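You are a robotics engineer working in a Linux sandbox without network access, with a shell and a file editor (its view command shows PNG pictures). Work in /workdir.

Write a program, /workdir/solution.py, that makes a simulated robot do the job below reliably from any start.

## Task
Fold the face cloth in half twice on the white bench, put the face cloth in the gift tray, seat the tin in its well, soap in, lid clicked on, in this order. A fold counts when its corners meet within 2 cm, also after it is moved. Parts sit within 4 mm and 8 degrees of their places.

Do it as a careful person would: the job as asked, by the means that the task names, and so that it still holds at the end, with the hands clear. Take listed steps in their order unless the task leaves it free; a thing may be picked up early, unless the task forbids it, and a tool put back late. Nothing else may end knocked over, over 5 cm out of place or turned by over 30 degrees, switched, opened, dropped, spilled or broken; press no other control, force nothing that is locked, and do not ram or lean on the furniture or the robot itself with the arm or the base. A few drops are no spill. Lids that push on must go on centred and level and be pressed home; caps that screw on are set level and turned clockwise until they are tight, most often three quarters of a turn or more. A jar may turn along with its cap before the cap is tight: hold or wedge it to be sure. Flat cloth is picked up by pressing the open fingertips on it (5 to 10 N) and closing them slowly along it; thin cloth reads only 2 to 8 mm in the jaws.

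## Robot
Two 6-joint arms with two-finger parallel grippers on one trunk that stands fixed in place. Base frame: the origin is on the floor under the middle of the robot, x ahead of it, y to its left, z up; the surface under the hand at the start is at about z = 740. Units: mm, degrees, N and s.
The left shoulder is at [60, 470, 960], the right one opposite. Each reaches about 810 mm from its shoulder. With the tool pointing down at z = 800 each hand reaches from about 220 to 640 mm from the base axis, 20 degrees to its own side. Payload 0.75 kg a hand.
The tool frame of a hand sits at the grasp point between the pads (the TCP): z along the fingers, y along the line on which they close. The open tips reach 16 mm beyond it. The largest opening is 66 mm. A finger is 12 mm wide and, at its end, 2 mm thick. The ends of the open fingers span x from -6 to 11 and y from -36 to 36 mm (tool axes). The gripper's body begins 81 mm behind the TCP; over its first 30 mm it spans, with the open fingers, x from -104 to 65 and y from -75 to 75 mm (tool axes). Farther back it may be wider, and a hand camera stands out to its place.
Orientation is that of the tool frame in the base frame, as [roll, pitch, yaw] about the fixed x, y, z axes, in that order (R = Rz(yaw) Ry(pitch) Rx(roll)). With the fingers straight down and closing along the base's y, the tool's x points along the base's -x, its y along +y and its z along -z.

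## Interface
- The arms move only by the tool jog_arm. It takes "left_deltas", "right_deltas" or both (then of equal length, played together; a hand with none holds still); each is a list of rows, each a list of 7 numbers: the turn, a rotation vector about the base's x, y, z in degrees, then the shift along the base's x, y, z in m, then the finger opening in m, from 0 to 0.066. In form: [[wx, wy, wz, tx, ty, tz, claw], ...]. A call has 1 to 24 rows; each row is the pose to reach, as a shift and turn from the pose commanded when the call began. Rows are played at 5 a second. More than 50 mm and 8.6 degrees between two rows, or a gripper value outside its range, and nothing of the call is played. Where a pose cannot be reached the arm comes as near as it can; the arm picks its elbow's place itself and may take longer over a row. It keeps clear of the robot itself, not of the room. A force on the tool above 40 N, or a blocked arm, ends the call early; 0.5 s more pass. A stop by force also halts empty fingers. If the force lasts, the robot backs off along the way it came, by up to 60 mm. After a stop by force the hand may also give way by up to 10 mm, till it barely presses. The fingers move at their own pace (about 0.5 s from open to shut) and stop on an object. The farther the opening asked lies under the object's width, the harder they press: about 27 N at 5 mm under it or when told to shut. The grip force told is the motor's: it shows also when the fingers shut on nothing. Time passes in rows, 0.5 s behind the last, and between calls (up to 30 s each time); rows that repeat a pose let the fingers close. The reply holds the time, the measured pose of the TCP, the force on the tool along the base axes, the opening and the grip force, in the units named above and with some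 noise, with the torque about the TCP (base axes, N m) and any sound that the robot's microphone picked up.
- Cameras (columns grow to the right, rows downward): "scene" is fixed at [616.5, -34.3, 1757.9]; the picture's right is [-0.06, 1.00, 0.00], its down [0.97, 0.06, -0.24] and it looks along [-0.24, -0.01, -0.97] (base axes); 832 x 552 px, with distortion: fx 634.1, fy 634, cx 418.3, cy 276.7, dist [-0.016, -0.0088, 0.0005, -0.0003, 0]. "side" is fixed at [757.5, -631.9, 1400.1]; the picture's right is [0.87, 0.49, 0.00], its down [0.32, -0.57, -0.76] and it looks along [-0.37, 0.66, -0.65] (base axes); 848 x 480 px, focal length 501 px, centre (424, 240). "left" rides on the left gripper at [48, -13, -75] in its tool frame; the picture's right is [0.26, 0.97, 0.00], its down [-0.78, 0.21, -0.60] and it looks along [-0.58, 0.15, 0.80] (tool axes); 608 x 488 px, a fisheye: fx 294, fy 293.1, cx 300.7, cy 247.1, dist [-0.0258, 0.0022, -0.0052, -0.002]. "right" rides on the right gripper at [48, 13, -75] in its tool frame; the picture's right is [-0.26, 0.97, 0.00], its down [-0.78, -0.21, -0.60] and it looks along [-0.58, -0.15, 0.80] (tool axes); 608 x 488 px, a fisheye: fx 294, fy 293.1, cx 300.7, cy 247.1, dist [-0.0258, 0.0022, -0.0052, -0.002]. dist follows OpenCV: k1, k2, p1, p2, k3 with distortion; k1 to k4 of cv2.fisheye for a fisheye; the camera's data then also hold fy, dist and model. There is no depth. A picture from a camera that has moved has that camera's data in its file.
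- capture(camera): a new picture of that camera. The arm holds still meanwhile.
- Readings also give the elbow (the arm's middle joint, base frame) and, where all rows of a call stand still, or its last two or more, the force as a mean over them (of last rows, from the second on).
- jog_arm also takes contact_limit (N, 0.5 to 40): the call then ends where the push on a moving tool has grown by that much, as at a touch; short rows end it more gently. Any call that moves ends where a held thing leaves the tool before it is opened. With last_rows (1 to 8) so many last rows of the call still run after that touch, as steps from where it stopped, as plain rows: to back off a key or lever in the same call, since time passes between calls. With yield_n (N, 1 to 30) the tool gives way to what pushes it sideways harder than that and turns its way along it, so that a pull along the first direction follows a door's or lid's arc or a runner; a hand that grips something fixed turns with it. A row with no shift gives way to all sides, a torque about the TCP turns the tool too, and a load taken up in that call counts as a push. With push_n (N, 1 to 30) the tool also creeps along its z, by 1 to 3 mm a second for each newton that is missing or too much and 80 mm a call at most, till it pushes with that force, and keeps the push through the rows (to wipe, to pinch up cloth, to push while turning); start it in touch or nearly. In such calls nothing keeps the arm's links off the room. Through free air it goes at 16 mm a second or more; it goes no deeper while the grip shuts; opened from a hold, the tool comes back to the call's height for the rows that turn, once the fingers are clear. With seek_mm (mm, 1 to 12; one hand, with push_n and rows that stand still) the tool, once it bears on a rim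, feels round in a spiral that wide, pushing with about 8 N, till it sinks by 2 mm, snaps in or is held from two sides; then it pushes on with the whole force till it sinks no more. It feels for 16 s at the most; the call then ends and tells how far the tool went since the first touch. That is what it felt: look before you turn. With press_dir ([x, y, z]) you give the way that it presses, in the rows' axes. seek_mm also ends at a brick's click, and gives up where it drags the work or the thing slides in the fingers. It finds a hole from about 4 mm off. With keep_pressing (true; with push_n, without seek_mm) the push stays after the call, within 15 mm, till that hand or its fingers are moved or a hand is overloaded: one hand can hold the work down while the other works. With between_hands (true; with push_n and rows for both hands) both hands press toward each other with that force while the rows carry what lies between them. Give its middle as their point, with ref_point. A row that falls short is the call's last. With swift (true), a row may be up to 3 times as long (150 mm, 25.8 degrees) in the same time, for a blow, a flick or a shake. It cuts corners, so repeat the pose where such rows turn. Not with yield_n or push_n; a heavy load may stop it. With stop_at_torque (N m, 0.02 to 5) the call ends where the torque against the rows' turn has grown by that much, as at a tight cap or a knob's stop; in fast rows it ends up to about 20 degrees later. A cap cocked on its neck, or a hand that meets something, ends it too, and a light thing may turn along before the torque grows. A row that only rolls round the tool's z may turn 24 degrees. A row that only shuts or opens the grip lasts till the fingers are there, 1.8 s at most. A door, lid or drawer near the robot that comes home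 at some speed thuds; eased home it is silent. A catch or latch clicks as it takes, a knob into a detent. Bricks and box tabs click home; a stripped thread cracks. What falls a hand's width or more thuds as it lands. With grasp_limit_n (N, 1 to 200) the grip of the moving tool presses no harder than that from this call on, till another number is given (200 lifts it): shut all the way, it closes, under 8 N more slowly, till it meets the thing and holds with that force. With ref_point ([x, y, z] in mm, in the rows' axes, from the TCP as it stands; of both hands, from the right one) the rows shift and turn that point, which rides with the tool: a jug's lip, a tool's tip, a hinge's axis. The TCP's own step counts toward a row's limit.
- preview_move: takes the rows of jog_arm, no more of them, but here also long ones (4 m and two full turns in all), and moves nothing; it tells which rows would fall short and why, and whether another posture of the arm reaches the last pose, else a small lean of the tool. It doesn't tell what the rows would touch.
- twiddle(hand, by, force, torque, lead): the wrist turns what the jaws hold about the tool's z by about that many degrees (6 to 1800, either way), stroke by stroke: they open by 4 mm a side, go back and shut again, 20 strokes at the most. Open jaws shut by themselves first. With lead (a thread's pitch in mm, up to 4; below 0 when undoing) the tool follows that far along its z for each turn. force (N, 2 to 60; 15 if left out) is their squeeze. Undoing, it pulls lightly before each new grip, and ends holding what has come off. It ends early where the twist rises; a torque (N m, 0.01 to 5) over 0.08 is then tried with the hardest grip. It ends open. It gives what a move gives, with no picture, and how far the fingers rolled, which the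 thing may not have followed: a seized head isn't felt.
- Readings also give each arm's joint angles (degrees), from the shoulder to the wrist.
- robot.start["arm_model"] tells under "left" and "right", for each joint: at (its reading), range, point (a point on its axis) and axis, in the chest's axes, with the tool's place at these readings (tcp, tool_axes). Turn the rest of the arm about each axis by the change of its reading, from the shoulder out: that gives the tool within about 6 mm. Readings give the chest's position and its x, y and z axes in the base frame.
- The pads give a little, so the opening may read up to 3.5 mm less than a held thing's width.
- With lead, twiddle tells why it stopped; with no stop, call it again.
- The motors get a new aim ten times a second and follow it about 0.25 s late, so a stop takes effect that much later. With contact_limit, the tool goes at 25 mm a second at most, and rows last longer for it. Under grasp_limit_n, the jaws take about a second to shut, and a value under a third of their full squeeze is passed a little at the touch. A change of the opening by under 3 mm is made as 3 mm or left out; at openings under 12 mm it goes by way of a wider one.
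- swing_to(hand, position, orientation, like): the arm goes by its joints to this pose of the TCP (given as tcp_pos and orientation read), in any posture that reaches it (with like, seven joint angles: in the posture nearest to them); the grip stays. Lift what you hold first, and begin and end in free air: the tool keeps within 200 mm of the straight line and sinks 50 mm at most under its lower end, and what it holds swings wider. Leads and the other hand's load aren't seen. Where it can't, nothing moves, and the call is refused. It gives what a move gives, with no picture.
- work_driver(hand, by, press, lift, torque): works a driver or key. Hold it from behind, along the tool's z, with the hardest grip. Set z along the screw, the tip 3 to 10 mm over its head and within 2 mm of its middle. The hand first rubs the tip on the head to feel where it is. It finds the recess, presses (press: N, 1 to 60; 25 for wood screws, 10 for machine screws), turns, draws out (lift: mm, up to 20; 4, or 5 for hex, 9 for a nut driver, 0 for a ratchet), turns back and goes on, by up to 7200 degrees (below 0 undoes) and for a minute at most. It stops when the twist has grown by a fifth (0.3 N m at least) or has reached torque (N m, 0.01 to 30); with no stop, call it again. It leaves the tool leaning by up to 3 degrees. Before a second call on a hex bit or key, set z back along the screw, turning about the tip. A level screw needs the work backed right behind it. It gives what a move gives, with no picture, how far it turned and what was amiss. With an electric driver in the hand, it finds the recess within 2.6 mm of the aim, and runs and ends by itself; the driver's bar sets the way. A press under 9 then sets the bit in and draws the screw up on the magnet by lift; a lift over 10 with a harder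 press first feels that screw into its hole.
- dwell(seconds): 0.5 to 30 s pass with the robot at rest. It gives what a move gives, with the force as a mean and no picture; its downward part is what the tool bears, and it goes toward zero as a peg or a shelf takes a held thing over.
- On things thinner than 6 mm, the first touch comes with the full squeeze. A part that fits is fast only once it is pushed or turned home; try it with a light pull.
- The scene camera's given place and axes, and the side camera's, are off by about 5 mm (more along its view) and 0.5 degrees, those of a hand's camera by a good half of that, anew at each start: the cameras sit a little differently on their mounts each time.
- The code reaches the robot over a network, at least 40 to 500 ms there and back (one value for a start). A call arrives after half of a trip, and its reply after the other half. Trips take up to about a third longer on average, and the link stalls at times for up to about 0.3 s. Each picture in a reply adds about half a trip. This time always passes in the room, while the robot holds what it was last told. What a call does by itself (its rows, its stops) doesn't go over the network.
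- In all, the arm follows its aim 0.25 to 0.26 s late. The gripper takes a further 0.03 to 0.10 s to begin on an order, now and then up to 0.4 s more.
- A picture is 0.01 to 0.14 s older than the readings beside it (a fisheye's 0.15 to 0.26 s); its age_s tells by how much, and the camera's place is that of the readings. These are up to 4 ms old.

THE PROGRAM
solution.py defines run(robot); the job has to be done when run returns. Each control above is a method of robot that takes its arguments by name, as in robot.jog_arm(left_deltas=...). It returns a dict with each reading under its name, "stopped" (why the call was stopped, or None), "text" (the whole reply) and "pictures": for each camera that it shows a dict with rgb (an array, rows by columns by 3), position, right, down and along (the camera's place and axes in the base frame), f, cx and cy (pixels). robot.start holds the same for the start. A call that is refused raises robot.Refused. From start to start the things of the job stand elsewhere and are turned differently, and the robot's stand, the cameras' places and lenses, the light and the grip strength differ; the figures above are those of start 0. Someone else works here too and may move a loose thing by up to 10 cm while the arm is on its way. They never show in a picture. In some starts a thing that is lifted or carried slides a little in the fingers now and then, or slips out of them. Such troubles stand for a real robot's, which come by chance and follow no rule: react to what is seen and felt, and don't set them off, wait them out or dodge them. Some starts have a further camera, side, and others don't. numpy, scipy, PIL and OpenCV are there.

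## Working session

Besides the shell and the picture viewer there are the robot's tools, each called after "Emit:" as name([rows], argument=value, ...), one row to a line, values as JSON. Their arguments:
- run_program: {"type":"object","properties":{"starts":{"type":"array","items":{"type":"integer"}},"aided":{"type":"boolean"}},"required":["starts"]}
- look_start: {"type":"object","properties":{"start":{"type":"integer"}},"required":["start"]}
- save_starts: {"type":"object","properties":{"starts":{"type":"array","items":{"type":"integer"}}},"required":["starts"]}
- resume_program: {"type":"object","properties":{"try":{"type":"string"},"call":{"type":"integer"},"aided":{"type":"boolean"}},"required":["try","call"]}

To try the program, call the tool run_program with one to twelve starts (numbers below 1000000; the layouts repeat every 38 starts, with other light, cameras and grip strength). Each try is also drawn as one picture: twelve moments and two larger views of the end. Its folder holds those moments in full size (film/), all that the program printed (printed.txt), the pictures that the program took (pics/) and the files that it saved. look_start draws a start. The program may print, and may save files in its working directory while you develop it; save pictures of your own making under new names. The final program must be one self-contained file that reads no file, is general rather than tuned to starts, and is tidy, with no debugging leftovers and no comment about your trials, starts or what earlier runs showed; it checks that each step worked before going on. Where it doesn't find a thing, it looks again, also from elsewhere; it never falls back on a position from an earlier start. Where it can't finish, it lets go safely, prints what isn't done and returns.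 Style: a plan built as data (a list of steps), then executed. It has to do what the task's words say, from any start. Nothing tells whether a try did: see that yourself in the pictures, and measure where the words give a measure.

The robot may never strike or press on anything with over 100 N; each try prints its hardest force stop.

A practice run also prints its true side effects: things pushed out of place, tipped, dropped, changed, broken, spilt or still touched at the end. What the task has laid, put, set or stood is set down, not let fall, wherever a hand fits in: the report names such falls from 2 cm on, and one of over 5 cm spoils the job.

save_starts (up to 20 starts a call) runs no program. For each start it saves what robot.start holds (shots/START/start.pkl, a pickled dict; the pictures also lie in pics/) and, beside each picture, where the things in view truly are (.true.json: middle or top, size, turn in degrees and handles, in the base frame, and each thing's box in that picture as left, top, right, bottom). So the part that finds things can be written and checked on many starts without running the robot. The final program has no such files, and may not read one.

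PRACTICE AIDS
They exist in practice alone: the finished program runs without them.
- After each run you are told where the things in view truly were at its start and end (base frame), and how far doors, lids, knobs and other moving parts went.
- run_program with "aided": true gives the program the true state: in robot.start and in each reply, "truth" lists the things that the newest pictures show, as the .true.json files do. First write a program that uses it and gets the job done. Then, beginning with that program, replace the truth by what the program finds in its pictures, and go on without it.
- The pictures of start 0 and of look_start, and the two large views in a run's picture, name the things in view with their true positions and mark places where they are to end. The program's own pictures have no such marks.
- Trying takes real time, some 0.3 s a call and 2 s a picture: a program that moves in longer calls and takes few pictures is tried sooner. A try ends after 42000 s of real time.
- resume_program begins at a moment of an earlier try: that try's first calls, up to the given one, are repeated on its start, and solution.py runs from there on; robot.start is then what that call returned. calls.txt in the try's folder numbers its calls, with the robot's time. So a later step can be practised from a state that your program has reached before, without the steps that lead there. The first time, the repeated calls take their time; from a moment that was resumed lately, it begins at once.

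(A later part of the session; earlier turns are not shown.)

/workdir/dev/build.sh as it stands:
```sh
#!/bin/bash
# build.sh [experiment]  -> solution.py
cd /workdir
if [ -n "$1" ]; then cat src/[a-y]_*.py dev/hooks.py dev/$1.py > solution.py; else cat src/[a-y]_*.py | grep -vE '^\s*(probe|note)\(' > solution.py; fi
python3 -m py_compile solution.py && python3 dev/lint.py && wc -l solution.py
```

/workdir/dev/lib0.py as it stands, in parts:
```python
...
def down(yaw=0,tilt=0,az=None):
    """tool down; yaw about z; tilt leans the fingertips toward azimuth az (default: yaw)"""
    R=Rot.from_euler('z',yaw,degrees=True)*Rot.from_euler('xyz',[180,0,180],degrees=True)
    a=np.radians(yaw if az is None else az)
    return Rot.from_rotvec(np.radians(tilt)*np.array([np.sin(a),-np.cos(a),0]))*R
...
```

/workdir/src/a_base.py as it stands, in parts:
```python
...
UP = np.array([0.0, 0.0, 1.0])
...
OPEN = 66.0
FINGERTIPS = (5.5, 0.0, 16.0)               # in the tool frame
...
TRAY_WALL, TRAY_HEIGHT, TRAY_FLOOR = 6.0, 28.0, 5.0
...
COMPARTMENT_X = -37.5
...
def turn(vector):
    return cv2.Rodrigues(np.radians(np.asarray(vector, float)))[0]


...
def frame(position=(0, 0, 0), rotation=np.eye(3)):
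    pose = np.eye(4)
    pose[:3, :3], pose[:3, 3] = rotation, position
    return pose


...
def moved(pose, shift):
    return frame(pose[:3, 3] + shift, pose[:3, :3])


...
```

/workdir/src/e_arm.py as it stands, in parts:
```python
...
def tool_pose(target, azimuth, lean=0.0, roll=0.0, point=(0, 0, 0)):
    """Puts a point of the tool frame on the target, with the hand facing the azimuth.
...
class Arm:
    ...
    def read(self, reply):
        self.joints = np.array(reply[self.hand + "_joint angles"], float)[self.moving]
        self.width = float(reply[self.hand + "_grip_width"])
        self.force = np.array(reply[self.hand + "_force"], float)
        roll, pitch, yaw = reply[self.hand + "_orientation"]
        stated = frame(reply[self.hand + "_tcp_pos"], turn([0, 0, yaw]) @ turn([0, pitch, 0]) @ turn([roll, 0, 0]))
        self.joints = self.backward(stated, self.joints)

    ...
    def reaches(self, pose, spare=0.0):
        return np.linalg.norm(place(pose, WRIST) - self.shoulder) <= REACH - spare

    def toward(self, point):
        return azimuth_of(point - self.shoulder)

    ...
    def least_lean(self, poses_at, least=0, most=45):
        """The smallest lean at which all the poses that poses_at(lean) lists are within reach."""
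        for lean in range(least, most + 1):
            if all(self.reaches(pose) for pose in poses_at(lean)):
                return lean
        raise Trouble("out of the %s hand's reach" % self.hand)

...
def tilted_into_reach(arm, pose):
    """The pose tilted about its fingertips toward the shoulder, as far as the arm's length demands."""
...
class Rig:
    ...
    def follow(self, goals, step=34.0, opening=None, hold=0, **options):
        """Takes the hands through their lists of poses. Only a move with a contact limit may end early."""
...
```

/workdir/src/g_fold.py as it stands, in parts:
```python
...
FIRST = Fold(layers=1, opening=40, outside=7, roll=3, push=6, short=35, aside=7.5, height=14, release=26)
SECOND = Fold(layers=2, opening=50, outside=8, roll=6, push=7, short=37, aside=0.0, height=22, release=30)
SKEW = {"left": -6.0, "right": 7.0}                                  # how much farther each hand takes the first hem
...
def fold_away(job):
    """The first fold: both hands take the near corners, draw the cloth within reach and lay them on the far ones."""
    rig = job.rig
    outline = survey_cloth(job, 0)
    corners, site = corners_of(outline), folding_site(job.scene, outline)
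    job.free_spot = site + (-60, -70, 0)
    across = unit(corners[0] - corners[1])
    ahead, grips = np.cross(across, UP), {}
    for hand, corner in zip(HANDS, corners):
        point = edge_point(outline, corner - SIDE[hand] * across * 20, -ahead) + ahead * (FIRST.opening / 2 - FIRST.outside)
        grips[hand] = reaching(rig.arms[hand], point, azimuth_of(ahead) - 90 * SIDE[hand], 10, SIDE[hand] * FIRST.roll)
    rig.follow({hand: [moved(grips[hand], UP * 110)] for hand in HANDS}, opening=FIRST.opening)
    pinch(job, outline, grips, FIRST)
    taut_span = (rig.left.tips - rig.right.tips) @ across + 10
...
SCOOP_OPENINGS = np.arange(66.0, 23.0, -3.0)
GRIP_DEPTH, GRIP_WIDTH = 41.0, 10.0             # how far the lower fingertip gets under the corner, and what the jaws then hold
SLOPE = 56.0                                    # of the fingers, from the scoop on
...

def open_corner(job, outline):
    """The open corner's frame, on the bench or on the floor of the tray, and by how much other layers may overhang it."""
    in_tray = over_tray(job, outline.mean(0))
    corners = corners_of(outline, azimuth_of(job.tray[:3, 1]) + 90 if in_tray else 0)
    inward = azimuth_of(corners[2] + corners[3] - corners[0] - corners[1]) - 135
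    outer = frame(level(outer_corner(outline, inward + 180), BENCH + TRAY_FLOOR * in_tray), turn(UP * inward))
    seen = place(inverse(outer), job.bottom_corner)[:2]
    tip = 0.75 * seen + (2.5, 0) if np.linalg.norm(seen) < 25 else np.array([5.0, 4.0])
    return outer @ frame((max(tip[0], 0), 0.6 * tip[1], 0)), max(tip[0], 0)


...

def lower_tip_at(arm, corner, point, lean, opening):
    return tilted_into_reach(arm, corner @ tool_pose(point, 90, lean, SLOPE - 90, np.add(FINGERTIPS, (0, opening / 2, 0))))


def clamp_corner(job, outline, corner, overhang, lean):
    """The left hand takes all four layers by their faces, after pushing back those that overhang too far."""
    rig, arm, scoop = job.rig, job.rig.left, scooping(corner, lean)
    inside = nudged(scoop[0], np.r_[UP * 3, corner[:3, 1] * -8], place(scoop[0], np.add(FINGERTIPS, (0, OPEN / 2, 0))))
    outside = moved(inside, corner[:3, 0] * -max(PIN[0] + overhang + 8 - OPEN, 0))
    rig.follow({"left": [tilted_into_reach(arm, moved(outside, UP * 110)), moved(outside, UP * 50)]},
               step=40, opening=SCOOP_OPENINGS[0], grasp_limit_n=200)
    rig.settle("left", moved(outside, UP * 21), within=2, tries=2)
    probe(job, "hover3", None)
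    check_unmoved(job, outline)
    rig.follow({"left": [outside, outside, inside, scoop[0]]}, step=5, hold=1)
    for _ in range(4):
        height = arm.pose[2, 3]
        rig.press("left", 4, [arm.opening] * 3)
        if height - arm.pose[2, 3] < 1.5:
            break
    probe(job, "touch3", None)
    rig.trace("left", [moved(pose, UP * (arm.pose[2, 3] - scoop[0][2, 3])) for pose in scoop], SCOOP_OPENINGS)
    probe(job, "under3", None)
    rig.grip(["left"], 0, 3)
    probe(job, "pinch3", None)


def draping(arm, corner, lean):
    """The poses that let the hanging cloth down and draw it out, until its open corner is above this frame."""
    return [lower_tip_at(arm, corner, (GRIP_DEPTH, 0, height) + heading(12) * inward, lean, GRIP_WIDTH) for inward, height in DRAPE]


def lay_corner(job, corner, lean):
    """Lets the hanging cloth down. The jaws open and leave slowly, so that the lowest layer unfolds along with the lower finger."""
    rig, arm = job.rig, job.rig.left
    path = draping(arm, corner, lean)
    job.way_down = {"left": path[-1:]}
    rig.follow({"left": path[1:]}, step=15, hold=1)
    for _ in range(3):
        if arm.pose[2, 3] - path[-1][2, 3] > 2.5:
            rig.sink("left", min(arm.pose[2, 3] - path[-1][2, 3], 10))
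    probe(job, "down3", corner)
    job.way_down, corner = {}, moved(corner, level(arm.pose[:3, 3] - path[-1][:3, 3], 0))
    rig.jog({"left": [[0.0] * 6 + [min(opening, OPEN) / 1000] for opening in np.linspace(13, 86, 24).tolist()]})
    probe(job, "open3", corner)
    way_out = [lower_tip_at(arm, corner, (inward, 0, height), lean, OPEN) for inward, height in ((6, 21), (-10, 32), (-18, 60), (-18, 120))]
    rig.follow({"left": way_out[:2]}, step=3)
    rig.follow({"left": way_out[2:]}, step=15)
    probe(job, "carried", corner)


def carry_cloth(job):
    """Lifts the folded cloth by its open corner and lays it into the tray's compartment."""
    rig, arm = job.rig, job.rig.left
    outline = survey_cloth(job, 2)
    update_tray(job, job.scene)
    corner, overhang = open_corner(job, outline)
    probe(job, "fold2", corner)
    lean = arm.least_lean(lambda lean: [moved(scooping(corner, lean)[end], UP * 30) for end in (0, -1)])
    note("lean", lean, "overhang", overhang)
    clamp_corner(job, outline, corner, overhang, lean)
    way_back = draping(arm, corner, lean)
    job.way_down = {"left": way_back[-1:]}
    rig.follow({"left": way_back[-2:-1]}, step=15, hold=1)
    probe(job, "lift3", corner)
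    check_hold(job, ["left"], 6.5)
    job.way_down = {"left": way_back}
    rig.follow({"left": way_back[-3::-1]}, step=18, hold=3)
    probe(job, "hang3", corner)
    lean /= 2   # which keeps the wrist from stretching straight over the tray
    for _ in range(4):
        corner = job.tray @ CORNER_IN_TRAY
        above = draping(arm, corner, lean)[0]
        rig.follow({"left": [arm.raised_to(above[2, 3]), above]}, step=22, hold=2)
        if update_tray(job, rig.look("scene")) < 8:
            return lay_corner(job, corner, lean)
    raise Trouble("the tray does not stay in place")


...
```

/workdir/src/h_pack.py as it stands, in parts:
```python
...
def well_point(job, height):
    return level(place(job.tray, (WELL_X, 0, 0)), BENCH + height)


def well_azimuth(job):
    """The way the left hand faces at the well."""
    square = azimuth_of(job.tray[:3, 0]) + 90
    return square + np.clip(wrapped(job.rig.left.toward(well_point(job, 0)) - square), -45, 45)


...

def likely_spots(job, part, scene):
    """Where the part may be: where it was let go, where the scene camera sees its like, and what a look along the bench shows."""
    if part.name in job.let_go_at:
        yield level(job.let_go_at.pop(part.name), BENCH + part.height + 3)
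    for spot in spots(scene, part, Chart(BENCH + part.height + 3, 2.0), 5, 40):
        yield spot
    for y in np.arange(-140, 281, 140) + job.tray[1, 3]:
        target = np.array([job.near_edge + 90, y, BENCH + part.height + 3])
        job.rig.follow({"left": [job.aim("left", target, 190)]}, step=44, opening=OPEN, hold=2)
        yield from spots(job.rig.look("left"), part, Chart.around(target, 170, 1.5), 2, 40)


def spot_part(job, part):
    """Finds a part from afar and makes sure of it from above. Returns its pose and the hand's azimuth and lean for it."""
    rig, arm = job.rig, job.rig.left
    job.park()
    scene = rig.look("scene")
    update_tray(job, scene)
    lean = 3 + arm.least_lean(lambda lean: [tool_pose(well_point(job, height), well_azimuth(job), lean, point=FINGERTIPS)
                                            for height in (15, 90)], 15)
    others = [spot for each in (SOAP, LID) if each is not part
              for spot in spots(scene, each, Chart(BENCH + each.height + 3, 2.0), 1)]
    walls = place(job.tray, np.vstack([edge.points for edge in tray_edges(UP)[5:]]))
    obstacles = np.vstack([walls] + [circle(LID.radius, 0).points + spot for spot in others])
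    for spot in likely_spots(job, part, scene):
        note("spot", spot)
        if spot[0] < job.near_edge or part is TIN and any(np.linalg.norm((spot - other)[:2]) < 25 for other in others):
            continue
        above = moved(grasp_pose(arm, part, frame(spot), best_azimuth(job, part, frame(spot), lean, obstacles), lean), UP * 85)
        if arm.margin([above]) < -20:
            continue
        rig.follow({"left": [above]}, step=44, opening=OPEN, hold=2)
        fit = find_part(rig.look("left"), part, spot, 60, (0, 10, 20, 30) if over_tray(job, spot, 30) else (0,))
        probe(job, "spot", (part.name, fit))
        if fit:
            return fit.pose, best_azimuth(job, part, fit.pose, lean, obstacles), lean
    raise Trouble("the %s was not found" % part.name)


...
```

```bash
cd /workdir; cat src/f_cal.py
```

```text
# ---------------------------------------------------------------- getting ready

class Job:
    """The robot and what is known about the work so far."""

    def __init__(self, robot):
        self.rig = Rig(robot)
        self.tray = self.scene = self.near_edge = None
        self.free_spot = None       # a place on the bench that is clear once the cloth has gone
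        self.bottom_corner = None   # where the lowest of the folded cloth's four corners lies
        self.way_down = {}          # for each hand that holds something: poses that lead to a place for putting it down
        self.let_go_at = {}         # for each part that was taken to the well: where its top was left

    def let_go_safely(self):
        """Sets down what the hands hold, opens them and takes them away."""
        rig, way_down, self.way_down = self.rig, self.way_down, {}
        with suppress(Trouble):
            for hand in way_down:
                rig.grip([hand], 0)
            if any(rig.arms[hand].width > 2 for hand in way_down):
                rig.follow({hand: [rig.arms[hand].raised_to(poses[0][2, 3])] + poses for hand, poses in way_down.items()}, step=16, hold=2)
        for hand, arm in rig.arms.items():
            with suppress(Trouble):
                rig.grip([hand], min(arm.width + 24, OPEN), 3)
                self.park([hand])

    def park(self, hands=HANDS):
        """Lifts the hands and takes them out to their own sides, clear of the work and of the cameras' view."""
        goals = {}
        for hand in hands:
            arm = self.rig.arms[hand]
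            rest = tool_pose(level(arm.shoulder + [280, SIDE[hand] * 10, 0], BENCH + 230), 0)
            if self.rig.distance(hand, rest) > 25:
                goals[hand] = [arm.raised_to(BENCH + 130), rest]
        if goals:
            self.rig.follow(goals, step=44, hold=1)

    def aim(self, hand, target, distance, swing=0.0, lean=10):
        """A pose within reach whose camera has the target in the free part of its picture."""
        arm = self.rig.arms[hand]
        for extra in range(0, 300, 20):
            for angle in range(lean, 51, 2):
                pose = tool_pose(target, arm.toward(target) + swing, angle,
                                 point=(30 - 0.22 * (distance + extra + 75), 0, distance + extra))
                if arm.reaches(pose, 8):
                    return pose
        raise Trouble("no view within reach")

    def overviews(self):
        """Views of the bench with the hands out of the way: from the scene camera, then from each hand."""
        self.park()
        self.scene = self.rig.look("scene")
        yield self.scene
        for hand in HANDS:
            self.rig.follow({hand: [self.aim(hand, np.array([520, SIDE[hand] * 170, BENCH]), 330)]}, step=44, hold=2)
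            view = self.rig.look(hand)
            self.park([hand])
            yield view

    def search(self, name, locate):
        for view in self.overviews():
            found = locate(view)
            if found is not None:
                return found
        raise Trouble("the %s was not found" % name)


def update_tray(job, scene):
    """Finds the tray anew where arm and cloth leave it in sight, and returns by how much it has moved."""
    covered = (scene.teal > 0.1) | ((scene.light < 0.4) & (scene.warm < 0.1))
    covered = cv2.dilate(cv2.morphologyEx(covered.astype(np.uint8), cv2.MORPH_OPEN, np.ones((4, 4))), np.ones((5, 5)))
    view, before = scene.posed(scene.pose), job.tray
    view.clear = scene.clear * (1 - covered)
    fit = find_tray(view, [15, 15, 0.5, 0.1, 0.1, 5], azimuth_of(job.tray[:3, 0]))
    if fit:
        job.tray = upright(fit.pose)
    return np.linalg.norm(step_between(before, job.tray))


def over_tray(job, point, margin=0.0):
    return np.all(np.abs(place(inverse(job.tray), point)[:2]) < np.add(TRAY_HALF, margin))


def sight(job, hand, target, locate):
    """Views a landmark from three sides. Returns the joints and its pose in the camera's frame for each.

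    The fingers in these pictures show how the camera sits on the hand.
    """
    rig, arm = job.rig, job.rig.arms[hand]
    views = []
    for swing, lean, distance in ((0, 20, 200), (25, 30, 230), (-25, 14, 220)):
        rig.follow({hand: [job.aim(hand, target, distance, swing, lean)]}, step=44, opening=OPEN, hold=2)
        views.append((rig.look(hand, mask=False), arm.joints))
    job.park([hand])
    fingers = fit_shape([view.posed(arm.stated_mount) for view, _ in views], finger_edges, np.eye(4),
                        [2.5] * 3 + [0.2] * 3, (28, 20, 12, 8, 5, 3, 2), arm.stated_mount[:3, 3])
    if fingers.support < 0.6:
        raise Trouble("the %s fingers were not recognised" % hand)
    arm.mount = inverse(fingers.pose) @ arm.stated_mount
    sightings = []
    for view, joints in views:
        view.pose = arm.true_pose(joints) @ arm.mount
        for body in finger_bodies(OPEN):
            view.hide(place(arm.true_pose(joints), body))
        fit = locate(view)
        if fit and fit.support > 0.55 and fit.seen > 0.4:
            sightings.append((joints, inverse(view.pose) @ fit.pose))
    if len(sightings) < 2:
        raise Trouble("the %s hand did not see its landmark" % hand)
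    return sightings


def adjust(arm, sightings, landmark, freedom):
    """Learns the arm's errors from sightings of a landmark on the bench, and returns where that truly lies."""
    mount = arm.mount

    def located(x):
        return nudged(landmark, np.array([x[0], x[1], 0, 0, 0, x[2]]))

    def misfit(x):
        arm.offsets, arm.shift, arm.mount = x[3:9], x[9:12], nudged(mount, x[12:])
        gaps = [step_between(arm.true_pose(joints) @ arm.mount @ seen, located(x)) for joints, seen in sightings]
        return (np.array(gaps) / [0.7, 0.7, 0.7, 0.2, 0.2, 0.2]).ravel()

    spread = freedom + [0.5, 0.4, 0.4, 2, 2, 2] + [3] * 3 + [0.4] * 3 + [0.2] * 3
    x = np.zeros(len(spread))
    for scale in (100, 10, 2):
        x = solve(misfit, x, spread, scale, rounds=3)
    if np.abs(misfit(x)).max() > 8:
        arm.offsets, arm.shift = np.zeros(6), np.zeros(3)
        raise Trouble("the %s hand's views do not agree" % arm.hand)
    return located(x)


def calibrate_left(job):
    """Learns how the left arm and the scene camera are off, with the tray as their common landmark."""
    rig = job.rig
    rough = job.search("tray", lambda view: find_tray(view, [15, 15, 8, 0.5, 0.5, 5]))
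    yaw = azimuth_of(rough.pose[:3, 0])
    guess = upright(rough.pose)
    sightings = sight(job, "left", guess[:3, 3], lambda view: find_tray(view, [20, 20, 15, 3, 3, 5], yaw))
    job.tray = adjust(rig.left, sightings, guess, [8, 8, 1])
    scene = rig.look("scene")
    fit = fit_tray([scene], job.tray, [5, 5, 8, 0.5, 0.5, 0.5], scene.pose[:3, 3])
    if fit.support < 0.55:
        raise Trouble("the tray has moved")
    rig.fixed["scene"] = job.tray @ inverse(fit.pose) @ scene.pose


def calibrate_right(job):
    """Learns how the right arm is off, with the cloth as the landmark."""
    outline = job.search("cloth", cloth_outline)
    job.near_edge = bench_edges(job.scene, outline)[0]
    landmark = frame(outline.mean(0))
    edges = [outline_edge(outline - outline.mean(0))]
    sightings = sight(job, "right", landmark[:3, 3], lambda view: fit_shape(
        [view], lambda _eye: edges, landmark, [20, 20, 15, 3, 3, 5], (45, 30, 15, 8, 4, 3, 2)))
    adjust(job.rig.right, sightings, landmark, [1, 1, 0.2])
```

```bash
cd /workdir; cp src/g_fold.py dev/g_fold_052.py; cp src/h_pack.py dev/h_pack_052.py; python3 - <<'EOF'
import re
p='src/g_fold.py'; s=open(p).read()
def rep(a,b):
    global s
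    assert s.count(a)==1,(a,s.count(a)); s=s.replace(a,b)
rep("push=7, short=37, aside=0.0,","push=7, short=34, aside=-2.5,")
rep("job.free_spot = site + (-60, -70, 0)","job.free_spot = site + (-85, -40, 0)")
a=s.index("GRIP_DEPTH, GRIP_WIDTH ="); b=s.index("def open_corner")
s=s[:a]+'''GRIP_WIDTH = 10.0                               # of four layers in the jaws
CORNER_IN_TRAY = frame((COMPARTMENT_X - 83, -60, TRAY_FLOOR), turn(UP * 35))

# Stations of the lower fingertip in that frame, with the slope of the fingers. Jaws that land steeper than they were
# filled make up for the creep of the layers.
LIFTING = ((50, 2, 34, 56), (66, 5, 58, 56), (93, 11, 92, 64), (122, 17, 130, 71), (149, 23, 168, 75), (157, 25, 215, 75))
LANDING = ((171, 7, 215, 75), (162, 6, 168, 75), (134, 5, 130, 75), (101, 3, 92, 75), (71, 2, 63, 75), (57, 1, 43, 75))
LEAVING = ((6, 0, 37, 75), (-14, 0, 38, 75), (-20, 0, 60, 75), (-20, 0, 120, 75))


'''+s[b:]
a=s.index("def lower_tip_at"); b=s.index("def clamp_corner")
s=s[:a]+'''def corner_path(arm, corner, stations, lean, opening=GRIP_WIDTH):
    lower_tip = np.add(FINGERTIPS, (0, opening / 2, 0))
    return [tilted_into_reach(arm, corner @ tool_pose(point, 90, lean, slope - 90, lower_tip)) for *point, slope in stations]


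'''+s[b:]
a=s.index("def draping"); b=s.index("def lay_corner")
s=s[:a]+s[b:]
rep("path = draping(arm, corner, lean)","path = corner_path(arm, corner, LANDING, lean)")
rep("way_out = [lower_tip_at(arm, corner, (inward, 0, height), lean, OPEN) for inward, height in ((6, 21), (-10, 32), (-18, 60), (-18, 120))]","way_out = corner_path(arm, corner, LEAVING, lean, OPEN)")
rep('''    way_back = draping(arm, corner, lean)
    job.way_down = {"left": way_back[-1:]}
    rig.follow({"left": way_back[-2:-1]}, step=15, hold=1)
''','''    way_up = corner_path(arm, corner, LIFTING, lean)
    job.way_down = {"left": way_up[:1]}
    rig.follow({"left": way_up[1:2]}, step=15, hold=1)
''')
rep('''    job.way_down = {"left": way_back}
    rig.follow({"left": way_back[-3::-1]}, step=18, hold=3)
''','''    job.way_down = {"left": way_up[::-1]}
    rig.follow({"left": way_up[2:]}, step=18, hold=3)
''')
rep("    lean /= 2   # which keeps the wrist from stretching straight over the tray\n","")
rep("above = draping(arm, corner, lean)[0]","above = corner_path(arm, corner, LANDING, lean)[0]")
rep("Lets the hanging cloth down. The jaws open and leave slowly, so that the lowest layer unfolds along with the lower finger.","Lets the hanging cloth down and draws it out. The jaws open and leave slowly, so that the lowest layer unfolds.")
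open(p,'w').write(s)

p='src/h_pack.py'; s=open(p).read()
rep('''def likely_spots(''','''def lean_for(job, spot):
    """The least lean with which the left hand reaches the well and, if a moderate lean will do, the spot."""
    arm = job.rig.left
    at_well = arm.least_lean(lambda lean: [tool_pose(well_point(job, height), well_azimuth(job), lean, point=FINGERTIPS)
                                           for height in (15, 90)], 15)
    at_spot = (lean for lean in range(at_well, 34) if arm.reaches(tool_pose(spot + UP * 85, arm.toward(spot), lean, point=FINGERTIPS)))
    return 3 + next(at_spot, at_well)


def likely_spots(''')
rep('''    lean = 3 + arm.least_lean(lambda lean: [tool_pose(well_point(job, height), well_azimuth(job), lean, point=FINGERTIPS)
                                            for height in (15, 90)], 15)
''','')
rep('''            continue
        above = moved(''','''            continue
        lean = lean_for(job, spot)
        above = moved(''')
open(p,'w').write(s)
EOF
dev/build.sh && python3 dev/m11.py; ls dev/m*.py; head -30 dev/m9.py
```

```text
1694 solution.py
0:425,22  1:425,-42 [(62, 'left', 0, 1, -38, 13, [491.0, 254.0, 769.0])] 2:425,50  3:425,22  4:426,50  5:474,50  6:430,6  7:436,-18  8:436,14 [(63, 'left', 0, 1, -37, 12, [529.0, 270.0, 780.0])] 9:425,50  10:432,6  11:426,10  12:425,50  13:425,50  14:474,86  15:425,50 [(62, 'left', 0, 1, -38, 13, [523.0, 291.0, 776.0])] 16:426,22  17:425,-38 [(62, 'left', 0, 1, -38, 13, [494.0, 254.0, 770.0])] 18:488,50  19:426,-2  20:425,34 [(63, 'left', 0, 1, -39, 13, [514.0, 273.0, 780.0])] 21:425,50  22:434,50  23:430,14  24:428,30  25:425,6  26:425,50  27:425,10  28:436,50  29:428,-6  30:425,50  31:425,50  32:436,50  33:425,50  34:425,10  35:478,34  36:434,14  37:440,-58  dev/m10.py
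dev/m11.py
dev/m12.py
dev/m13.py
dev/m4.py
dev/m5.py
dev/m6.py
dev/m7.py
dev/m8.py
dev/m9.py
dev/mkstate.py
dev/mock.py
dev/mont.py
import sys,json,traceback,time; sys.path.insert(0,'/workdir/dev'); from mock import *
from ld import truth
import os; os.chdir('/tmp')
G={}; exec(open('/workdir/solution.py').read(),G); globals().update({k:v for k,v in G.items() if k[0]!='_'})
G['probe']=G['note']=lambda *a,**k:None
for n in map(int,sys.argv[1:]) if sys.argv[1:] else range(38):
    m=Mock(G,n); job=Job(m); t=truth(n); t0=time.time()
    try:
        job.tray=frame(level(t['gift tray']['centre'],740),turn(UP*t['gift tray']['yaw']))
        def true(part):
            x=t[{'tin':'soap tin','soap':'round soap','lid':'soap tin lid'}[part.name]]
            return frame(x['centre'],turn([0,-x['tilt'],0]))@frame(UP*part.height/2)
        G['spots']=lambda v,p,c,k,a:[level(true(p)[:3,3],c.origin[2])]
        G['find_part']=lambda v,p,near,r:Fit(true(p),1,1); G['fit_part']=lambda v,p,g,s:Fit(g,1,1)
        G['sight_mouth']=lambda j,v,p:well_point(j,p.mouth); G['seated']=lambda j,p:(view_well(j),frame(well_point(j,35)))[1]; G['fit_shape']=lambda v,s,g,*a:Fit(g,1,1); G['update_tray']=G['print']=lambda *a,**k:None
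        jog=m.jog_arm; out=[]
        def jog2(**k):
            r=jog(**k)
            if 'left_deltas' in k and k['left_deltas'][-1][6]==0: r['left_grip_width']=2*cur.radius
            if 'grasp_limit_n' in k: a=job.rig.left; out.append('%s az%d l%d q4 %d q5 %d'%(cur.name,azimuth_of(a.pose[:3,1])-90,lean_of(a.pose),a.joints[3],a.joints[4]))
            return r
        m.jog_arm=jog2
        for cur,f in((TIN,seat_tin),(SOAP,add_soap),(LID,close_tin)): f(job)
        print(n,out,'t%d'%m.time,m.calls,'%.0fs'%(time.time()-t0),len(m.worst),m.worst[:1] or '')
    except Exception: print('\n',n,[l.strip()[17:60] for l in traceback.format_exc().split("\n") if "line" in l][1:4],traceback.format_exc().split('\n')[-2])
```

```bash
cd /workdir
cp solution.py dev/sol_053.py; grep -nE "probe|note\(" solution.py | head
```

```text
(no output)
```

Emit:
run_program(starts=[200,201,202,203,204,205,206,207,208,209,210,211], aided=false)

```text
start 200: the program ran to its end; ended at 356 s after 181 calls; force stops 0; side effects: none; picture: runs/053_start200/film.png
truly, at the start (base frame, mm): face cloth middle [541.0, -204.0, 743.0], its own corners [[408.0, -27.0, 743.0], [366.0, -326.0, 743.0], [665.0, -374.0, 743.0], [707.0, -75.0, 743.0]], 100% lying open; white bench top [680.0, 190.0, 740.0], turned -90.0 degrees; gift tray top [573.0, 240.0, 745.0], turned -90.0 degrees; gift tray middle [573.0, 202.0, 754.0], turned -90.0 degrees; soap tin middle [324.0, 330.0, 760.0], turned 124.0 degrees; round soap middle [366.0, 205.0, 758.0], turned 90.0 degrees; soap tin lid middle [343.0, 114.0, 752.0], turned -164.0 degrees; tin board middle [366.0, 205.0, 743.0], turned -90.0 degrees
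truly, at the end (base frame, mm): face cloth middle [571.0, 242.0, 758.0], its own corners [[507.0, 327.0, 753.0], [499.0, 311.0, 763.0], [512.0, 316.0, 768.0], [516.0, 328.0, 748.0]], 28% lying open; white bench top [680.0, 190.0, 740.0], turned -90.0 degrees; gift tray top [573.0, 240.0, 745.0], turned -90.0 degrees; gift tray middle [572.0, 203.0, 754.0], turned -90.0 degrees; soap tin middle [570.0, 91.0, 759.0], turned -162.0 degrees; round soap middle [570.0, 91.0, 760.0], turned 156.0 degrees; soap tin lid middle [570.0, 91.0, 770.0], turned -86.0 degrees; folded yellow t-shirt middle [504.0, 556.0, 775.0], turned -89.0 degrees; folded yellow t-shirt middle [521.0, 561.0, 755.0], turned -91.0 degrees; shirt board middle [510.0, 560.0, 743.0], turned -90.0 degrees; tin board middle [366.0, 205.0, 743.0], turned -90.0 degrees
All done.

start 201: the program ran to its end; ended at 359 s after 169 calls; force stops 0; side effects: none; picture: runs/053_start201/film.png
truly, at the start (base frame, mm): face cloth middle [516.0, -167.0, 743.0], its own corners [[356.0, -14.0, 743.0], [363.0, -316.0, 743.0], [667.0, -314.0, 743.0], [659.0, -12.0, 743.0]], 100% lying open; white bench top [680.0, 190.0, 740.0], turned -90.0 degrees; gift tray top [556.0, 244.0, 745.0], turned -86.0 degrees; gift tray middle [558.0, 207.0, 754.0], turned -86.0 degrees; soap tin middle [325.0, 339.0, 760.0], turned -92.0 degrees; round soap middle [366.0, 205.0, 758.0], turned 90.0 degrees; soap tin lid middle [366.0, 115.0, 752.0], turned 90.0 degrees; tin board middle [366.0, 205.0, 743.0], turned -90.0 degrees
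truly, at the end (base frame, mm): face cloth middle [553.0, 241.0, 759.0], its own corners [[483.0, 323.0, 749.0], [479.0, 309.0, 756.0], [491.0, 308.0, 767.0], [492.0, 307.0, 748.0]], 27% lying open; white bench top [680.0, 190.0, 740.0], turned -90.0 degrees; gift tray top [555.0, 244.0, 745.0], turned -86.0 degrees; gift tray middle [558.0, 207.0, 754.0], turned -86.0 degrees; soap tin middle [565.0, 96.0, 759.0], turned -43.0 degrees; round soap middle [565.0, 95.0, 760.0], turned 156.0 degrees; soap tin lid middle [565.0, 96.0, 770.0], turned 144.0 degrees; folded yellow t-shirt middle [504.0, 556.0, 775.0], turned -89.0 degrees; folded yellow t-shirt middle [521.0, 561.0, 755.0], turned -91.0 degrees; shirt board middle [510.0, 560.0, 743.0], turned -90.0 degrees; tin board middle [366.0, 205.0, 743.0], turned -90.0 degrees
All done.

start 202: the program ran to its end; ended at 304 s after 178 calls; force stops 0; side effects: none; picture: runs/053_start202/film.png
truly, at the start (base frame, mm): face cloth middle [496.0, -126.0, 743.0], its own corners [[314.0, 1.0, 743.0], [368.0, -296.0, 743.0], [668.0, -248.0, 743.0], [614.0, 49.0, 743.0]], 100% lying open; white bench top [680.0, 240.0, 740.0], turned -90.0 degrees; gift tray top [584.0, 296.0, 745.0], turned -96.0 degrees; gift tray middle [580.0, 259.0, 754.0], turned -96.0 degrees; soap tin middle [366.0, 345.0, 760.0], turned 90.0 degrees; round soap middle [366.0, 255.0, 758.0], turned 90.0 degrees; soap tin lid middle [332.0, 175.0, 752.0], turned -69.0 degrees; tin board middle [366.0, 255.0, 743.0], turned -90.0 degrees; folded yellow t-shirt middle [504.0, 606.0, 775.0], turned -89.0 degrees; folded yellow t-shirt middle [521.0, 611.0, 755.0], turned -91.0 degrees; shirt board middle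 [510.0, 610.0, 743.0], turned -90.0 degrees
truly, at the end (base frame, mm): face cloth middle [591.0, 292.0, 760.0], its own corners [[515.0, 362.0, 751.0], [518.0, 356.0, 759.0], [529.0, 360.0, 770.0], [524.0, 354.0, 748.0]], 27% lying open; white bench top [680.0, 240.0, 740.0], turned -90.0 degrees; gift tray top [584.0, 297.0, 745.0], turned -96.0 degrees; gift tray middle [580.0, 259.0, 754.0], turned -96.0 degrees; soap tin middle [566.0, 148.0, 759.0], turned 161.0 degrees; round soap middle [567.0, 148.0, 760.0], turned 153.0 degrees; soap tin lid middle [566.0, 148.0, 770.0], turned 6.0 degrees; folded yellow t-shirt middle [504.0, 606.0, 775.0], turned -89.0 degrees; folded yellow t-shirt middle [521.0, 611.0, 755.0], turned -91.0 degrees; shirt board middle [510.0, 610.0, 743.0], turned -90.0 degrees; tin board middle [366.0, 255.0, 743.0], turned -90.0 degrees
All done.

start 203: the program ran to its end; ended at 310 s after 172 calls; force stops 0; side effects: none; picture: runs/053_start203/film.png
truly, at the start (base frame, mm): face cloth middle [450.0, -85.0, 743.0], its own corners [[250.0, 11.0, 743.0], [351.0, -274.0, 743.0], [639.0, -177.0, 743.0], [538.0, 107.0, 743.0]], 100% lying open; white bench top [630.0, 290.0, 740.0], turned -90.0 degrees; gift tray top [539.0, 345.0, 745.0], turned -96.0 degrees; gift tray middle [534.0, 308.0, 754.0], turned -96.0 degrees; soap tin middle [283.0, 389.0, 760.0], turned 67.0 degrees; round soap middle [313.0, 312.0, 758.0], turned 89.0 degrees; soap tin lid middle [292.0, 196.0, 752.0], turned 141.0 degrees; tin board middle [313.0, 312.0, 743.0], turned -91.0 degrees; folded yellow t-shirt middle [454.0, 656.0, 775.0], turned -89.0 degrees; folded yellow t-shirt middle [471.0, 661.0, 755.0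], turned -91.0 degrees; shirt board middle [460.0, 660.0, 743.0], turned -90.0 degrees
truly, at the end (base frame, mm): face cloth middle [539.0, 346.0, 758.0], its own corners [[487.0, 434.0, 753.0], [485.0, 430.0, 760.0], [495.0, 427.0, 769.0], [492.0, 428.0, 748.0]], 27% lying open; white bench top [630.0, 290.0, 740.0], turned -90.0 degrees; gift tray top [539.0, 345.0, 745.0], turned -96.0 degrees; gift tray middle [534.0, 308.0, 754.0], turned -96.0 degrees; soap tin middle [521.0, 196.0, 759.0], turned -23.0 degrees; round soap middle [522.0, 196.0, 760.0], turned 170.0 degrees; soap tin lid middle [521.0, 196.0, 770.0], turned 99.0 degrees; tin board middle [313.0, 313.0, 743.0], turned -91.0 degrees; folded yellow t-shirt middle [454.0, 656.0, 775.0], turned -89.0 degrees; folded yellow t-shirt middle [471.0, 661.0, 755.0], turned -91.0 degrees; shirt board middle [460.0, 660.0, 743.0], turned -90.0 degrees
All done.

start 204: the program ran to its end; ended at 369 s after 209 calls; force stops 0; side effects: none; picture: runs/053_start204/film.png
truly, at the start (base frame, mm): face cloth middle [570.0, -78.0, 743.0], its own corners [[424.0, 89.0, 743.0], [404.0, -212.0, 743.0], [707.0, -238.0, 743.0], [727.0, 63.0, 743.0]], 100% lying open; white bench top [730.0, 290.0, 740.0], turned -90.0 degrees; gift tray top [619.0, 330.0, 745.0], turned -83.0 degrees; gift tray middle [623.0, 292.0, 754.0], turned -83.0 degrees; soap tin middle [375.0, 446.0, 759.0], turned -20.0 degrees; round soap middle [416.0, 305.0, 758.0], turned 90.0 degrees; soap tin lid middle [383.0, 217.0, 752.0], turned -54.0 degrees; tin board middle [416.0, 305.0, 743.0], turned -90.0 degrees; folded yellow t-shirt middle [554.0, 656.0, 775.0], turned -89.0 degrees; folded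 yellow t-shirt middle [571.0, 661.0, 755.0], turned -91.0 degrees; shirt board middle [560.0, 660.0, 743.0], turned -90.0 degrees
truly, at the end (base frame, mm): face cloth middle [615.0, 328.0, 757.0], its own corners [[545.0, 413.0, 752.0], [542.0, 397.0, 758.0], [555.0, 393.0, 770.0], [556.0, 412.0, 748.0]], 29% lying open; white bench top [730.0, 290.0, 740.0], turned -90.0 degrees; gift tray top [617.0, 331.0, 745.0], turned -83.0 degrees; gift tray middle [622.0, 293.0, 754.0], turned -83.0 degrees; soap tin middle [633.0, 183.0, 759.0], turned 7.0 degrees; round soap middle [632.0, 182.0, 760.0], turned 143.0 degrees; soap tin lid middle [633.0, 183.0, 770.0], turned 23.0 degrees; tin board middle [416.0, 305.0, 743.0], turned -90.0 degrees; folded yellow t-shirt middle [554.0, 656.0, 775.0], turned -89.0 degrees; folded yellow t-shirt middle [571.0, 661.0, 755.0], turned -91.0 degrees; shirt board middle [560.0, 660.0, 743.0], turned -90.0 degrees
All done.

start 205: the program ran to its end; ended at 302 s after 163 calls; force stops 0; side effects: none; picture: runs/053_start205/film.png
truly, at the start (base frame, mm): face cloth middle [480.0, -226.0, 743.0], its own corners [[315.0, -78.0, 743.0], [332.0, -380.0, 743.0], [636.0, -368.0, 743.0], [618.0, -66.0, 743.0]], 100% lying open; white bench top [680.0, 190.0, 740.0], turned -90.0 degrees; gift tray top [572.0, 248.0, 745.0], turned -85.0 degrees; gift tray middle [575.0, 211.0, 754.0], turned -85.0 degrees; soap tin middle [332.0, 336.0, 760.0], turned -1.0 degrees; round soap middle [349.0, 230.0, 758.0], turned 88.0 degrees; soap tin lid middle [347.0, 140.0, 752.0], turned 88.0 degrees; tin board middle [349.0, 230.0, 743.0], turned -92.0 degrees; folded yellow t-shirt middle [504.0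, 556.0, 775.0], turned -89.0 degrees; folded yellow t-shirt middle [521.0, 561.0, 755.0], turned -91.0 degrees; shirt board middle [510.0, 560.0, 743.0], turned -90.0 degrees
truly, at the end (base frame, mm): face cloth middle [571.0, 243.0, 761.0], its own corners [[512.0, 326.0, 754.0], [498.0, 314.0, 759.0], [512.0, 319.0, 768.0], [510.0, 311.0, 748.0]], 27% lying open; white bench top [680.0, 190.0, 740.0], turned -90.0 degrees; gift tray top [571.0, 250.0, 745.0], turned -85.0 degrees; gift tray middle [574.0, 212.0, 754.0], turned -85.0 degrees; soap tin middle [583.0, 101.0, 759.0], turned 63.0 degrees; round soap middle [582.0, 101.0, 760.0], turned 167.0 degrees; soap tin lid middle [583.0, 101.0, 770.0], turned 164.0 degrees; folded yellow t-shirt middle [504.0, 556.0, 775.0], turned -89.0 degrees; folded yellow t-shirt middle [521.0, 561.0, 755.0], turned -91.0 degrees; shirt board middle [510.0, 560.0, 743.0], turned -90.0 degrees; tin board middle [349.0, 230.0, 743.0], turned -92.0 degrees
All done.

start 206: the program ran to its end; ended at 377 s after 182 calls; force stops 0; side effects: none; picture: runs/053_start206/film.png
truly, at the start (base frame, mm): face cloth middle [510.0, -221.0, 743.0], its own corners [[323.0, -102.0, 743.0], [389.0, -397.0, 743.0], [687.0, -335.0, 743.0], [620.0, -41.0, 743.0]], 100% lying open; white bench top [680.0, 190.0, 740.0], turned -90.0 degrees; gift tray top [579.0, 231.0, 745.0], turned -102.0 degrees; gift tray middle [572.0, 195.0, 754.0], turned -102.0 degrees; soap tin middle [366.0, 295.0, 760.0], turned 90.0 degrees; round soap middle [366.0, 205.0, 758.0], turned 90.0 degrees; soap tin lid middle [317.0, 132.0, 751.0], turned 95.0 degrees; tin board middle [366.0, 205.0, 743.0], turned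 -90.0 degrees; folded yellow t-shirt middle [504.0, 556.0, 775.0], turned -89.0 degrees
truly, at the end (base frame, mm): face cloth middle [575.0, 231.0, 760.0], its own corners [[536.0, 327.0, 752.0], [534.0, 322.0, 759.0], [547.0, 318.0, 767.0], [535.0, 315.0, 748.0]], 27% lying open; white bench top [680.0, 190.0, 740.0], turned -90.0 degrees; gift tray top [578.0, 233.0, 745.0], turned -102.0 degrees; gift tray middle [570.0, 196.0, 754.0], turned -102.0 degrees; soap tin middle [545.0, 87.0, 759.0], turned 142.0 degrees; round soap middle [547.0, 86.0, 760.0], turned 153.0 degrees; soap tin lid middle [545.0, 87.0, 770.0], turned -166.0 degrees; folded yellow t-shirt middle [504.0, 556.0, 775.0], turned -89.0 degrees; folded yellow t-shirt middle [521.0, 561.0, 755.0], turned -91.0 degrees; shirt board middle [510.0, 560.0, 743.0], turned -90.0 degrees; tin board middle [366.0, 205.0, 743.0], turned -90.0 degrees
All done.

start 207: the program ran to its end; ended at 302 s after 161 calls; force stops 0; side effects: none; picture: runs/053_start207/film.png
truly, at the start (base frame, mm): face cloth middle [486.0, -248.0, 743.0], its own corners [[281.0, -165.0, 743.0], [399.0, -442.0, 743.0], [681.0, -328.0, 743.0], [562.0, -51.0, 743.0]], 100% lying open; white bench top [630.0, 140.0, 740.0], turned -90.0 degrees; gift tray top [530.0, 193.0, 745.0], turned -90.0 degrees; gift tray middle [530.0, 156.0, 754.0], turned -90.0 degrees; soap tin middle [291.0, 289.0, 760.0], turned -168.0 degrees; round soap middle [316.0, 155.0, 758.0], turned 90.0 degrees; soap tin lid middle [300.0, 79.0, 752.0], turned -33.0 degrees; tin board middle [316.0, 155.0, 743.0], turned -90.0 degrees; folded yellow t-shirt middle [454.0, 506.0, 775.0], turned -89.0 degrees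; folded yellow t-shirt middle [471.0, 511.0, 755.0], turned -91.0 degrees; shirt board middle [460.0, 510.0, 743.0], turned -90.0 degrees
truly, at the end (base frame, mm): face cloth middle [531.0, 192.0, 757.0], its own corners [[474.0, 282.0, 759.0], [456.0, 260.0, 748.0], [468.0, 263.0, 768.0], [483.0, 276.0, 748.0]], 28% lying open; white bench top [630.0, 140.0, 740.0], turned -90.0 degrees; gift tray top [530.0, 193.0, 745.0], turned -91.0 degrees; gift tray middle [530.0, 156.0, 754.0], turned -91.0 degrees; soap tin middle [528.0, 44.0, 759.0], turned -112.0 degrees; round soap middle [528.0, 43.0, 760.0], turned 159.0 degrees; soap tin lid middle [528.0, 44.0, 770.0], turned 24.0 degrees; folded yellow t-shirt middle [454.0, 506.0, 775.0], turned -89.0 degrees; folded yellow t-shirt middle [471.0, 511.0, 755.0], turned -91.0 degrees; shirt board middle [460.0, 510.0, 743.0], turned -90.0 degrees; tin board middle [316.0, 155.0, 743.0], turned -90.0 degrees
All done.

start 208: the program ran to its end; ended at 378 s after 181 calls; force stops 0; side effects: none; picture: runs/053_start208/film.png
truly, at the start (base frame, mm): face cloth middle [524.0, -122.0, 743.0], its own corners [[344.0, 7.0, 743.0], [394.0, -291.0, 743.0], [694.0, -246.0, 743.0], [644.0, 51.0, 743.0]], 100% lying open; white bench top [730.0, 290.0, 740.0], turned -90.0 degrees; gift tray top [631.0, 326.0, 745.0], turned -85.0 degrees; gift tray middle [634.0, 289.0, 754.0], turned -85.0 degrees; soap tin middle [392.0, 443.0, 760.0], turned 78.0 degrees; round soap middle [410.0, 316.0, 758.0], turned 91.0 degrees; soap tin lid middle [388.0, 181.0, 751.0], turned 86.0 degrees; tin board middle [410.0, 316.0, 743.0], turned -89.0 degrees; folded yellow t-shirt middle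 [554.0, 656.0, 775.0], turned -89.0 degrees; folded yellow t-shirt middle [571.0, 661.0, 755.0], turned -91.0 degrees; shirt board middle [560.0, 660.0, 743.0], turned -90.0 degrees
truly, at the end (base frame, mm): face cloth middle [630.0, 322.0, 760.0], its own corners [[560.0, 396.0, 753.0], [556.0, 390.0, 758.0], [564.0, 392.0, 768.0], [566.0, 390.0, 748.0]], 27% lying open; white bench top [730.0, 290.0, 740.0], turned -90.0 degrees; gift tray top [630.0, 327.0, 745.0], turned -85.0 degrees; gift tray middle [633.0, 290.0, 754.0], turned -85.0 degrees; soap tin middle [642.0, 179.0, 759.0], turned 119.0 degrees; round soap middle [643.0, 180.0, 760.0], turned 152.0 degrees; soap tin lid middle [642.0, 179.0, 770.0], turned 158.0 degrees; tin board middle [410.0, 316.0, 743.0], turned -89.0 degrees; folded yellow t-shirt middle [554.0, 656.0, 775.0], turned -89.0 degrees; folded yellow t-shirt middle [571.0, 661.0, 755.0], turned -91.0 degrees; shirt board middle [560.0, 660.0, 743.0], turned -90.0 degrees
All done.

start 209: the program ran to its end; ended at 355 s after 177 calls; force stops 0; side effects: none; picture: runs/053_start209/film.png
truly, at the start (base frame, mm): face cloth middle [516.0, -221.0, 743.0], its own corners [[322.0, -114.0, 743.0], [407.0, -404.0, 743.0], [700.0, -324.0, 743.0], [615.0, -34.0, 743.0]], 100% lying open; white bench top [680.0, 190.0, 740.0], turned -90.0 degrees; gift tray top [551.0, 245.0, 745.0], turned -92.0 degrees; gift tray middle [550.0, 207.0, 754.0], turned -92.0 degrees; soap tin middle [325.0, 295.0, 760.0], turned -153.0 degrees; round soap middle [359.0, 213.0, 758.0], turned 89.0 degrees; soap tin lid middle [340.0, 73.0, 752.0], turned -75.0 degrees; tin board middle [359.0, 213.0, 743.0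], turned -91.0 degrees; folded yellow t-shirt middle [503.0, 556.0, 775.0], turned -89.0 degrees; folded yellow t-shirt middle [520.0, 561.0, 755.0], turned -91.0 degrees; shirt board middle [510.0, 560.0, 743.0], turned -90.0 degrees
truly, at the end (base frame, mm): face cloth middle [555.0, 247.0, 758.0], its own corners [[500.0, 335.0, 752.0], [486.0, 324.0, 758.0], [499.0, 325.0, 768.0], [509.0, 332.0, 748.0]], 28% lying open; white bench top [680.0, 190.0, 740.0], turned -90.0 degrees; gift tray top [551.0, 245.0, 745.0], turned -92.0 degrees; gift tray middle [550.0, 207.0, 754.0], turned -92.0 degrees; soap tin middle [545.0, 96.0, 759.0], turned -75.0 degrees; round soap middle [545.0, 98.0, 760.0], turned 153.0 degrees; soap tin lid middle [545.0, 96.0, 770.0], turned -57.0 degrees; folded yellow t-shirt middle [503.0, 556.0, 775.0], turned -89.0 degrees; folded yellow t-shirt middle [520.0, 561.0, 755.0], turned -91.0 degrees; shirt board middle [510.0, 560.0, 743.0], turned -90.0 degrees; tin board middle [359.0, 213.0, 743.0], turned -91.0 degrees
All done.

start 210: the program ran to its end; ended at 380 s after 189 calls; force stops 0; side effects: none; picture: runs/053_start210/film.png
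truly, at the start (base frame, mm): face cloth middle [559.0, -143.0, 743.0], its own corners [[406.0, 17.0, 743.0], [400.0, -285.0, 743.0], [703.0, -296.0, 743.0], [709.0, 5.0, 743.0]], 100% lying open; white bench top [680.0, 190.0, 740.0], turned -90.0 degrees; gift tray top [574.0, 228.0, 745.0], turned -74.0 degrees; gift tray middle [584.0, 192.0, 754.0], turned -74.0 degrees; soap tin middle [312.0, 326.0, 759.0], turned -169.0 degrees; round soap middle [355.0, 215.0, 758.0], turned 87.0 degrees; soap tin lid middle [351.0, 126.0, 752.0], turned 87.0 degrees; tin board middle [355.0, 215.0, 743.0], turned -93.0 degrees; folded yellow t-shirt middle [504.0, 556.0, 775.0], turned -89.0 degrees; folded yellow t-shirt middle [521.0, 561.0, 755.0], turned -91.0 degrees; shirt board middle [510.0, 560.0, 743.0], turned -90.0 degrees
truly, at the end (base frame, mm): face cloth middle [576.0, 231.0, 760.0], its own corners [[492.0, 288.0, 751.0], [487.0, 279.0, 751.0], [495.0, 272.0, 767.0], [509.0, 293.0, 748.0]], 27% lying open; white bench top [680.0, 190.0, 740.0], turned -90.0 degrees; gift tray top [568.0, 230.0, 745.0], turned -75.0 degrees; gift tray middle [578.0, 194.0, 754.0], turned -75.0 degrees; soap tin middle [605.0, 86.0, 759.0], turned -72.0 degrees; round soap middle [604.0, 88.0, 760.0], turned 157.0 degrees; soap tin lid middle [605.0, 86.0, 770.0], turned 165.0 degrees; folded yellow t-shirt middle [504.0, 556.0, 775.0], turned -89.0 degrees; folded yellow t-shirt middle [521.0, 561.0, 755.0], turned -91.0 degrees; shirt board middle [510.0, 560.0, 743.0], turned -90.0 degrees; tin board middle [355.0, 215.0, 743.0], turned -93.0 degrees
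All done.

start 211: the program ran to its end; ended at 301 s after 168 calls; force stops 0; side effects: none; picture: runs/053_start211/film.png
truly, at the start (base frame, mm): face cloth middle [504.0, -21.0, 743.0], its own corners [[371.0, 157.0, 743.0], [328.0, -142.0, 743.0], [628.0, -191.0, 743.0], [671.0, 108.0, 743.0]], 100% lying open; white bench top [680.0, 340.0, 740.0], turned -90.0 degrees; gift tray top [582.0, 378.0, 745.0], turned -105.0 degrees; gift tray middle [573.0, 342.0, 754.0], turned -105.0 degrees; soap tin middle [313.0, 426.0, 759.0], turned -143.0 degrees; round soap middle [361.0, 349.0, 758.0], turned 91.0 degrees; soap tin lid middle [307.0, 266.0, 751.0], turned -110.0 degrees; tin board middle [361.0, 349.0, 743.0], turned -89.0 degrees
truly, at the end (base frame, mm): face cloth middle [579.0, 371.0, 761.0], its own corners [[537.0, 460.0, 751.0], [528.0, 457.0, 756.0], [539.0, 450.0, 771.0], [545.0, 452.0, 748.0]], 27% lying open; white bench top [680.0, 340.0, 740.0], turned -90.0 degrees; gift tray top [582.0, 377.0, 745.0], turned -105.0 degrees; gift tray middle [572.0, 341.0, 754.0], turned -105.0 degrees; soap tin middle [542.0, 233.0, 759.0], turned -60.0 degrees; round soap middle [542.0, 233.0, 760.0], turned 146.0 degrees; soap tin lid middle [542.0, 233.0, 770.0], turned 1.0 degrees; tin board middle [361.0, 349.0, 743.0], turned -90.0 degrees; folded yellow t-shirt middle [504.0, 706.0, 775.0], turned -89.0 degrees; folded yellow t-shirt middle [521.0, 711.0, 755.0], turned -91.0 degrees; shirt board middle [510.0, 710.0, 743.0], turned -90.0 degrees
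All done.
```

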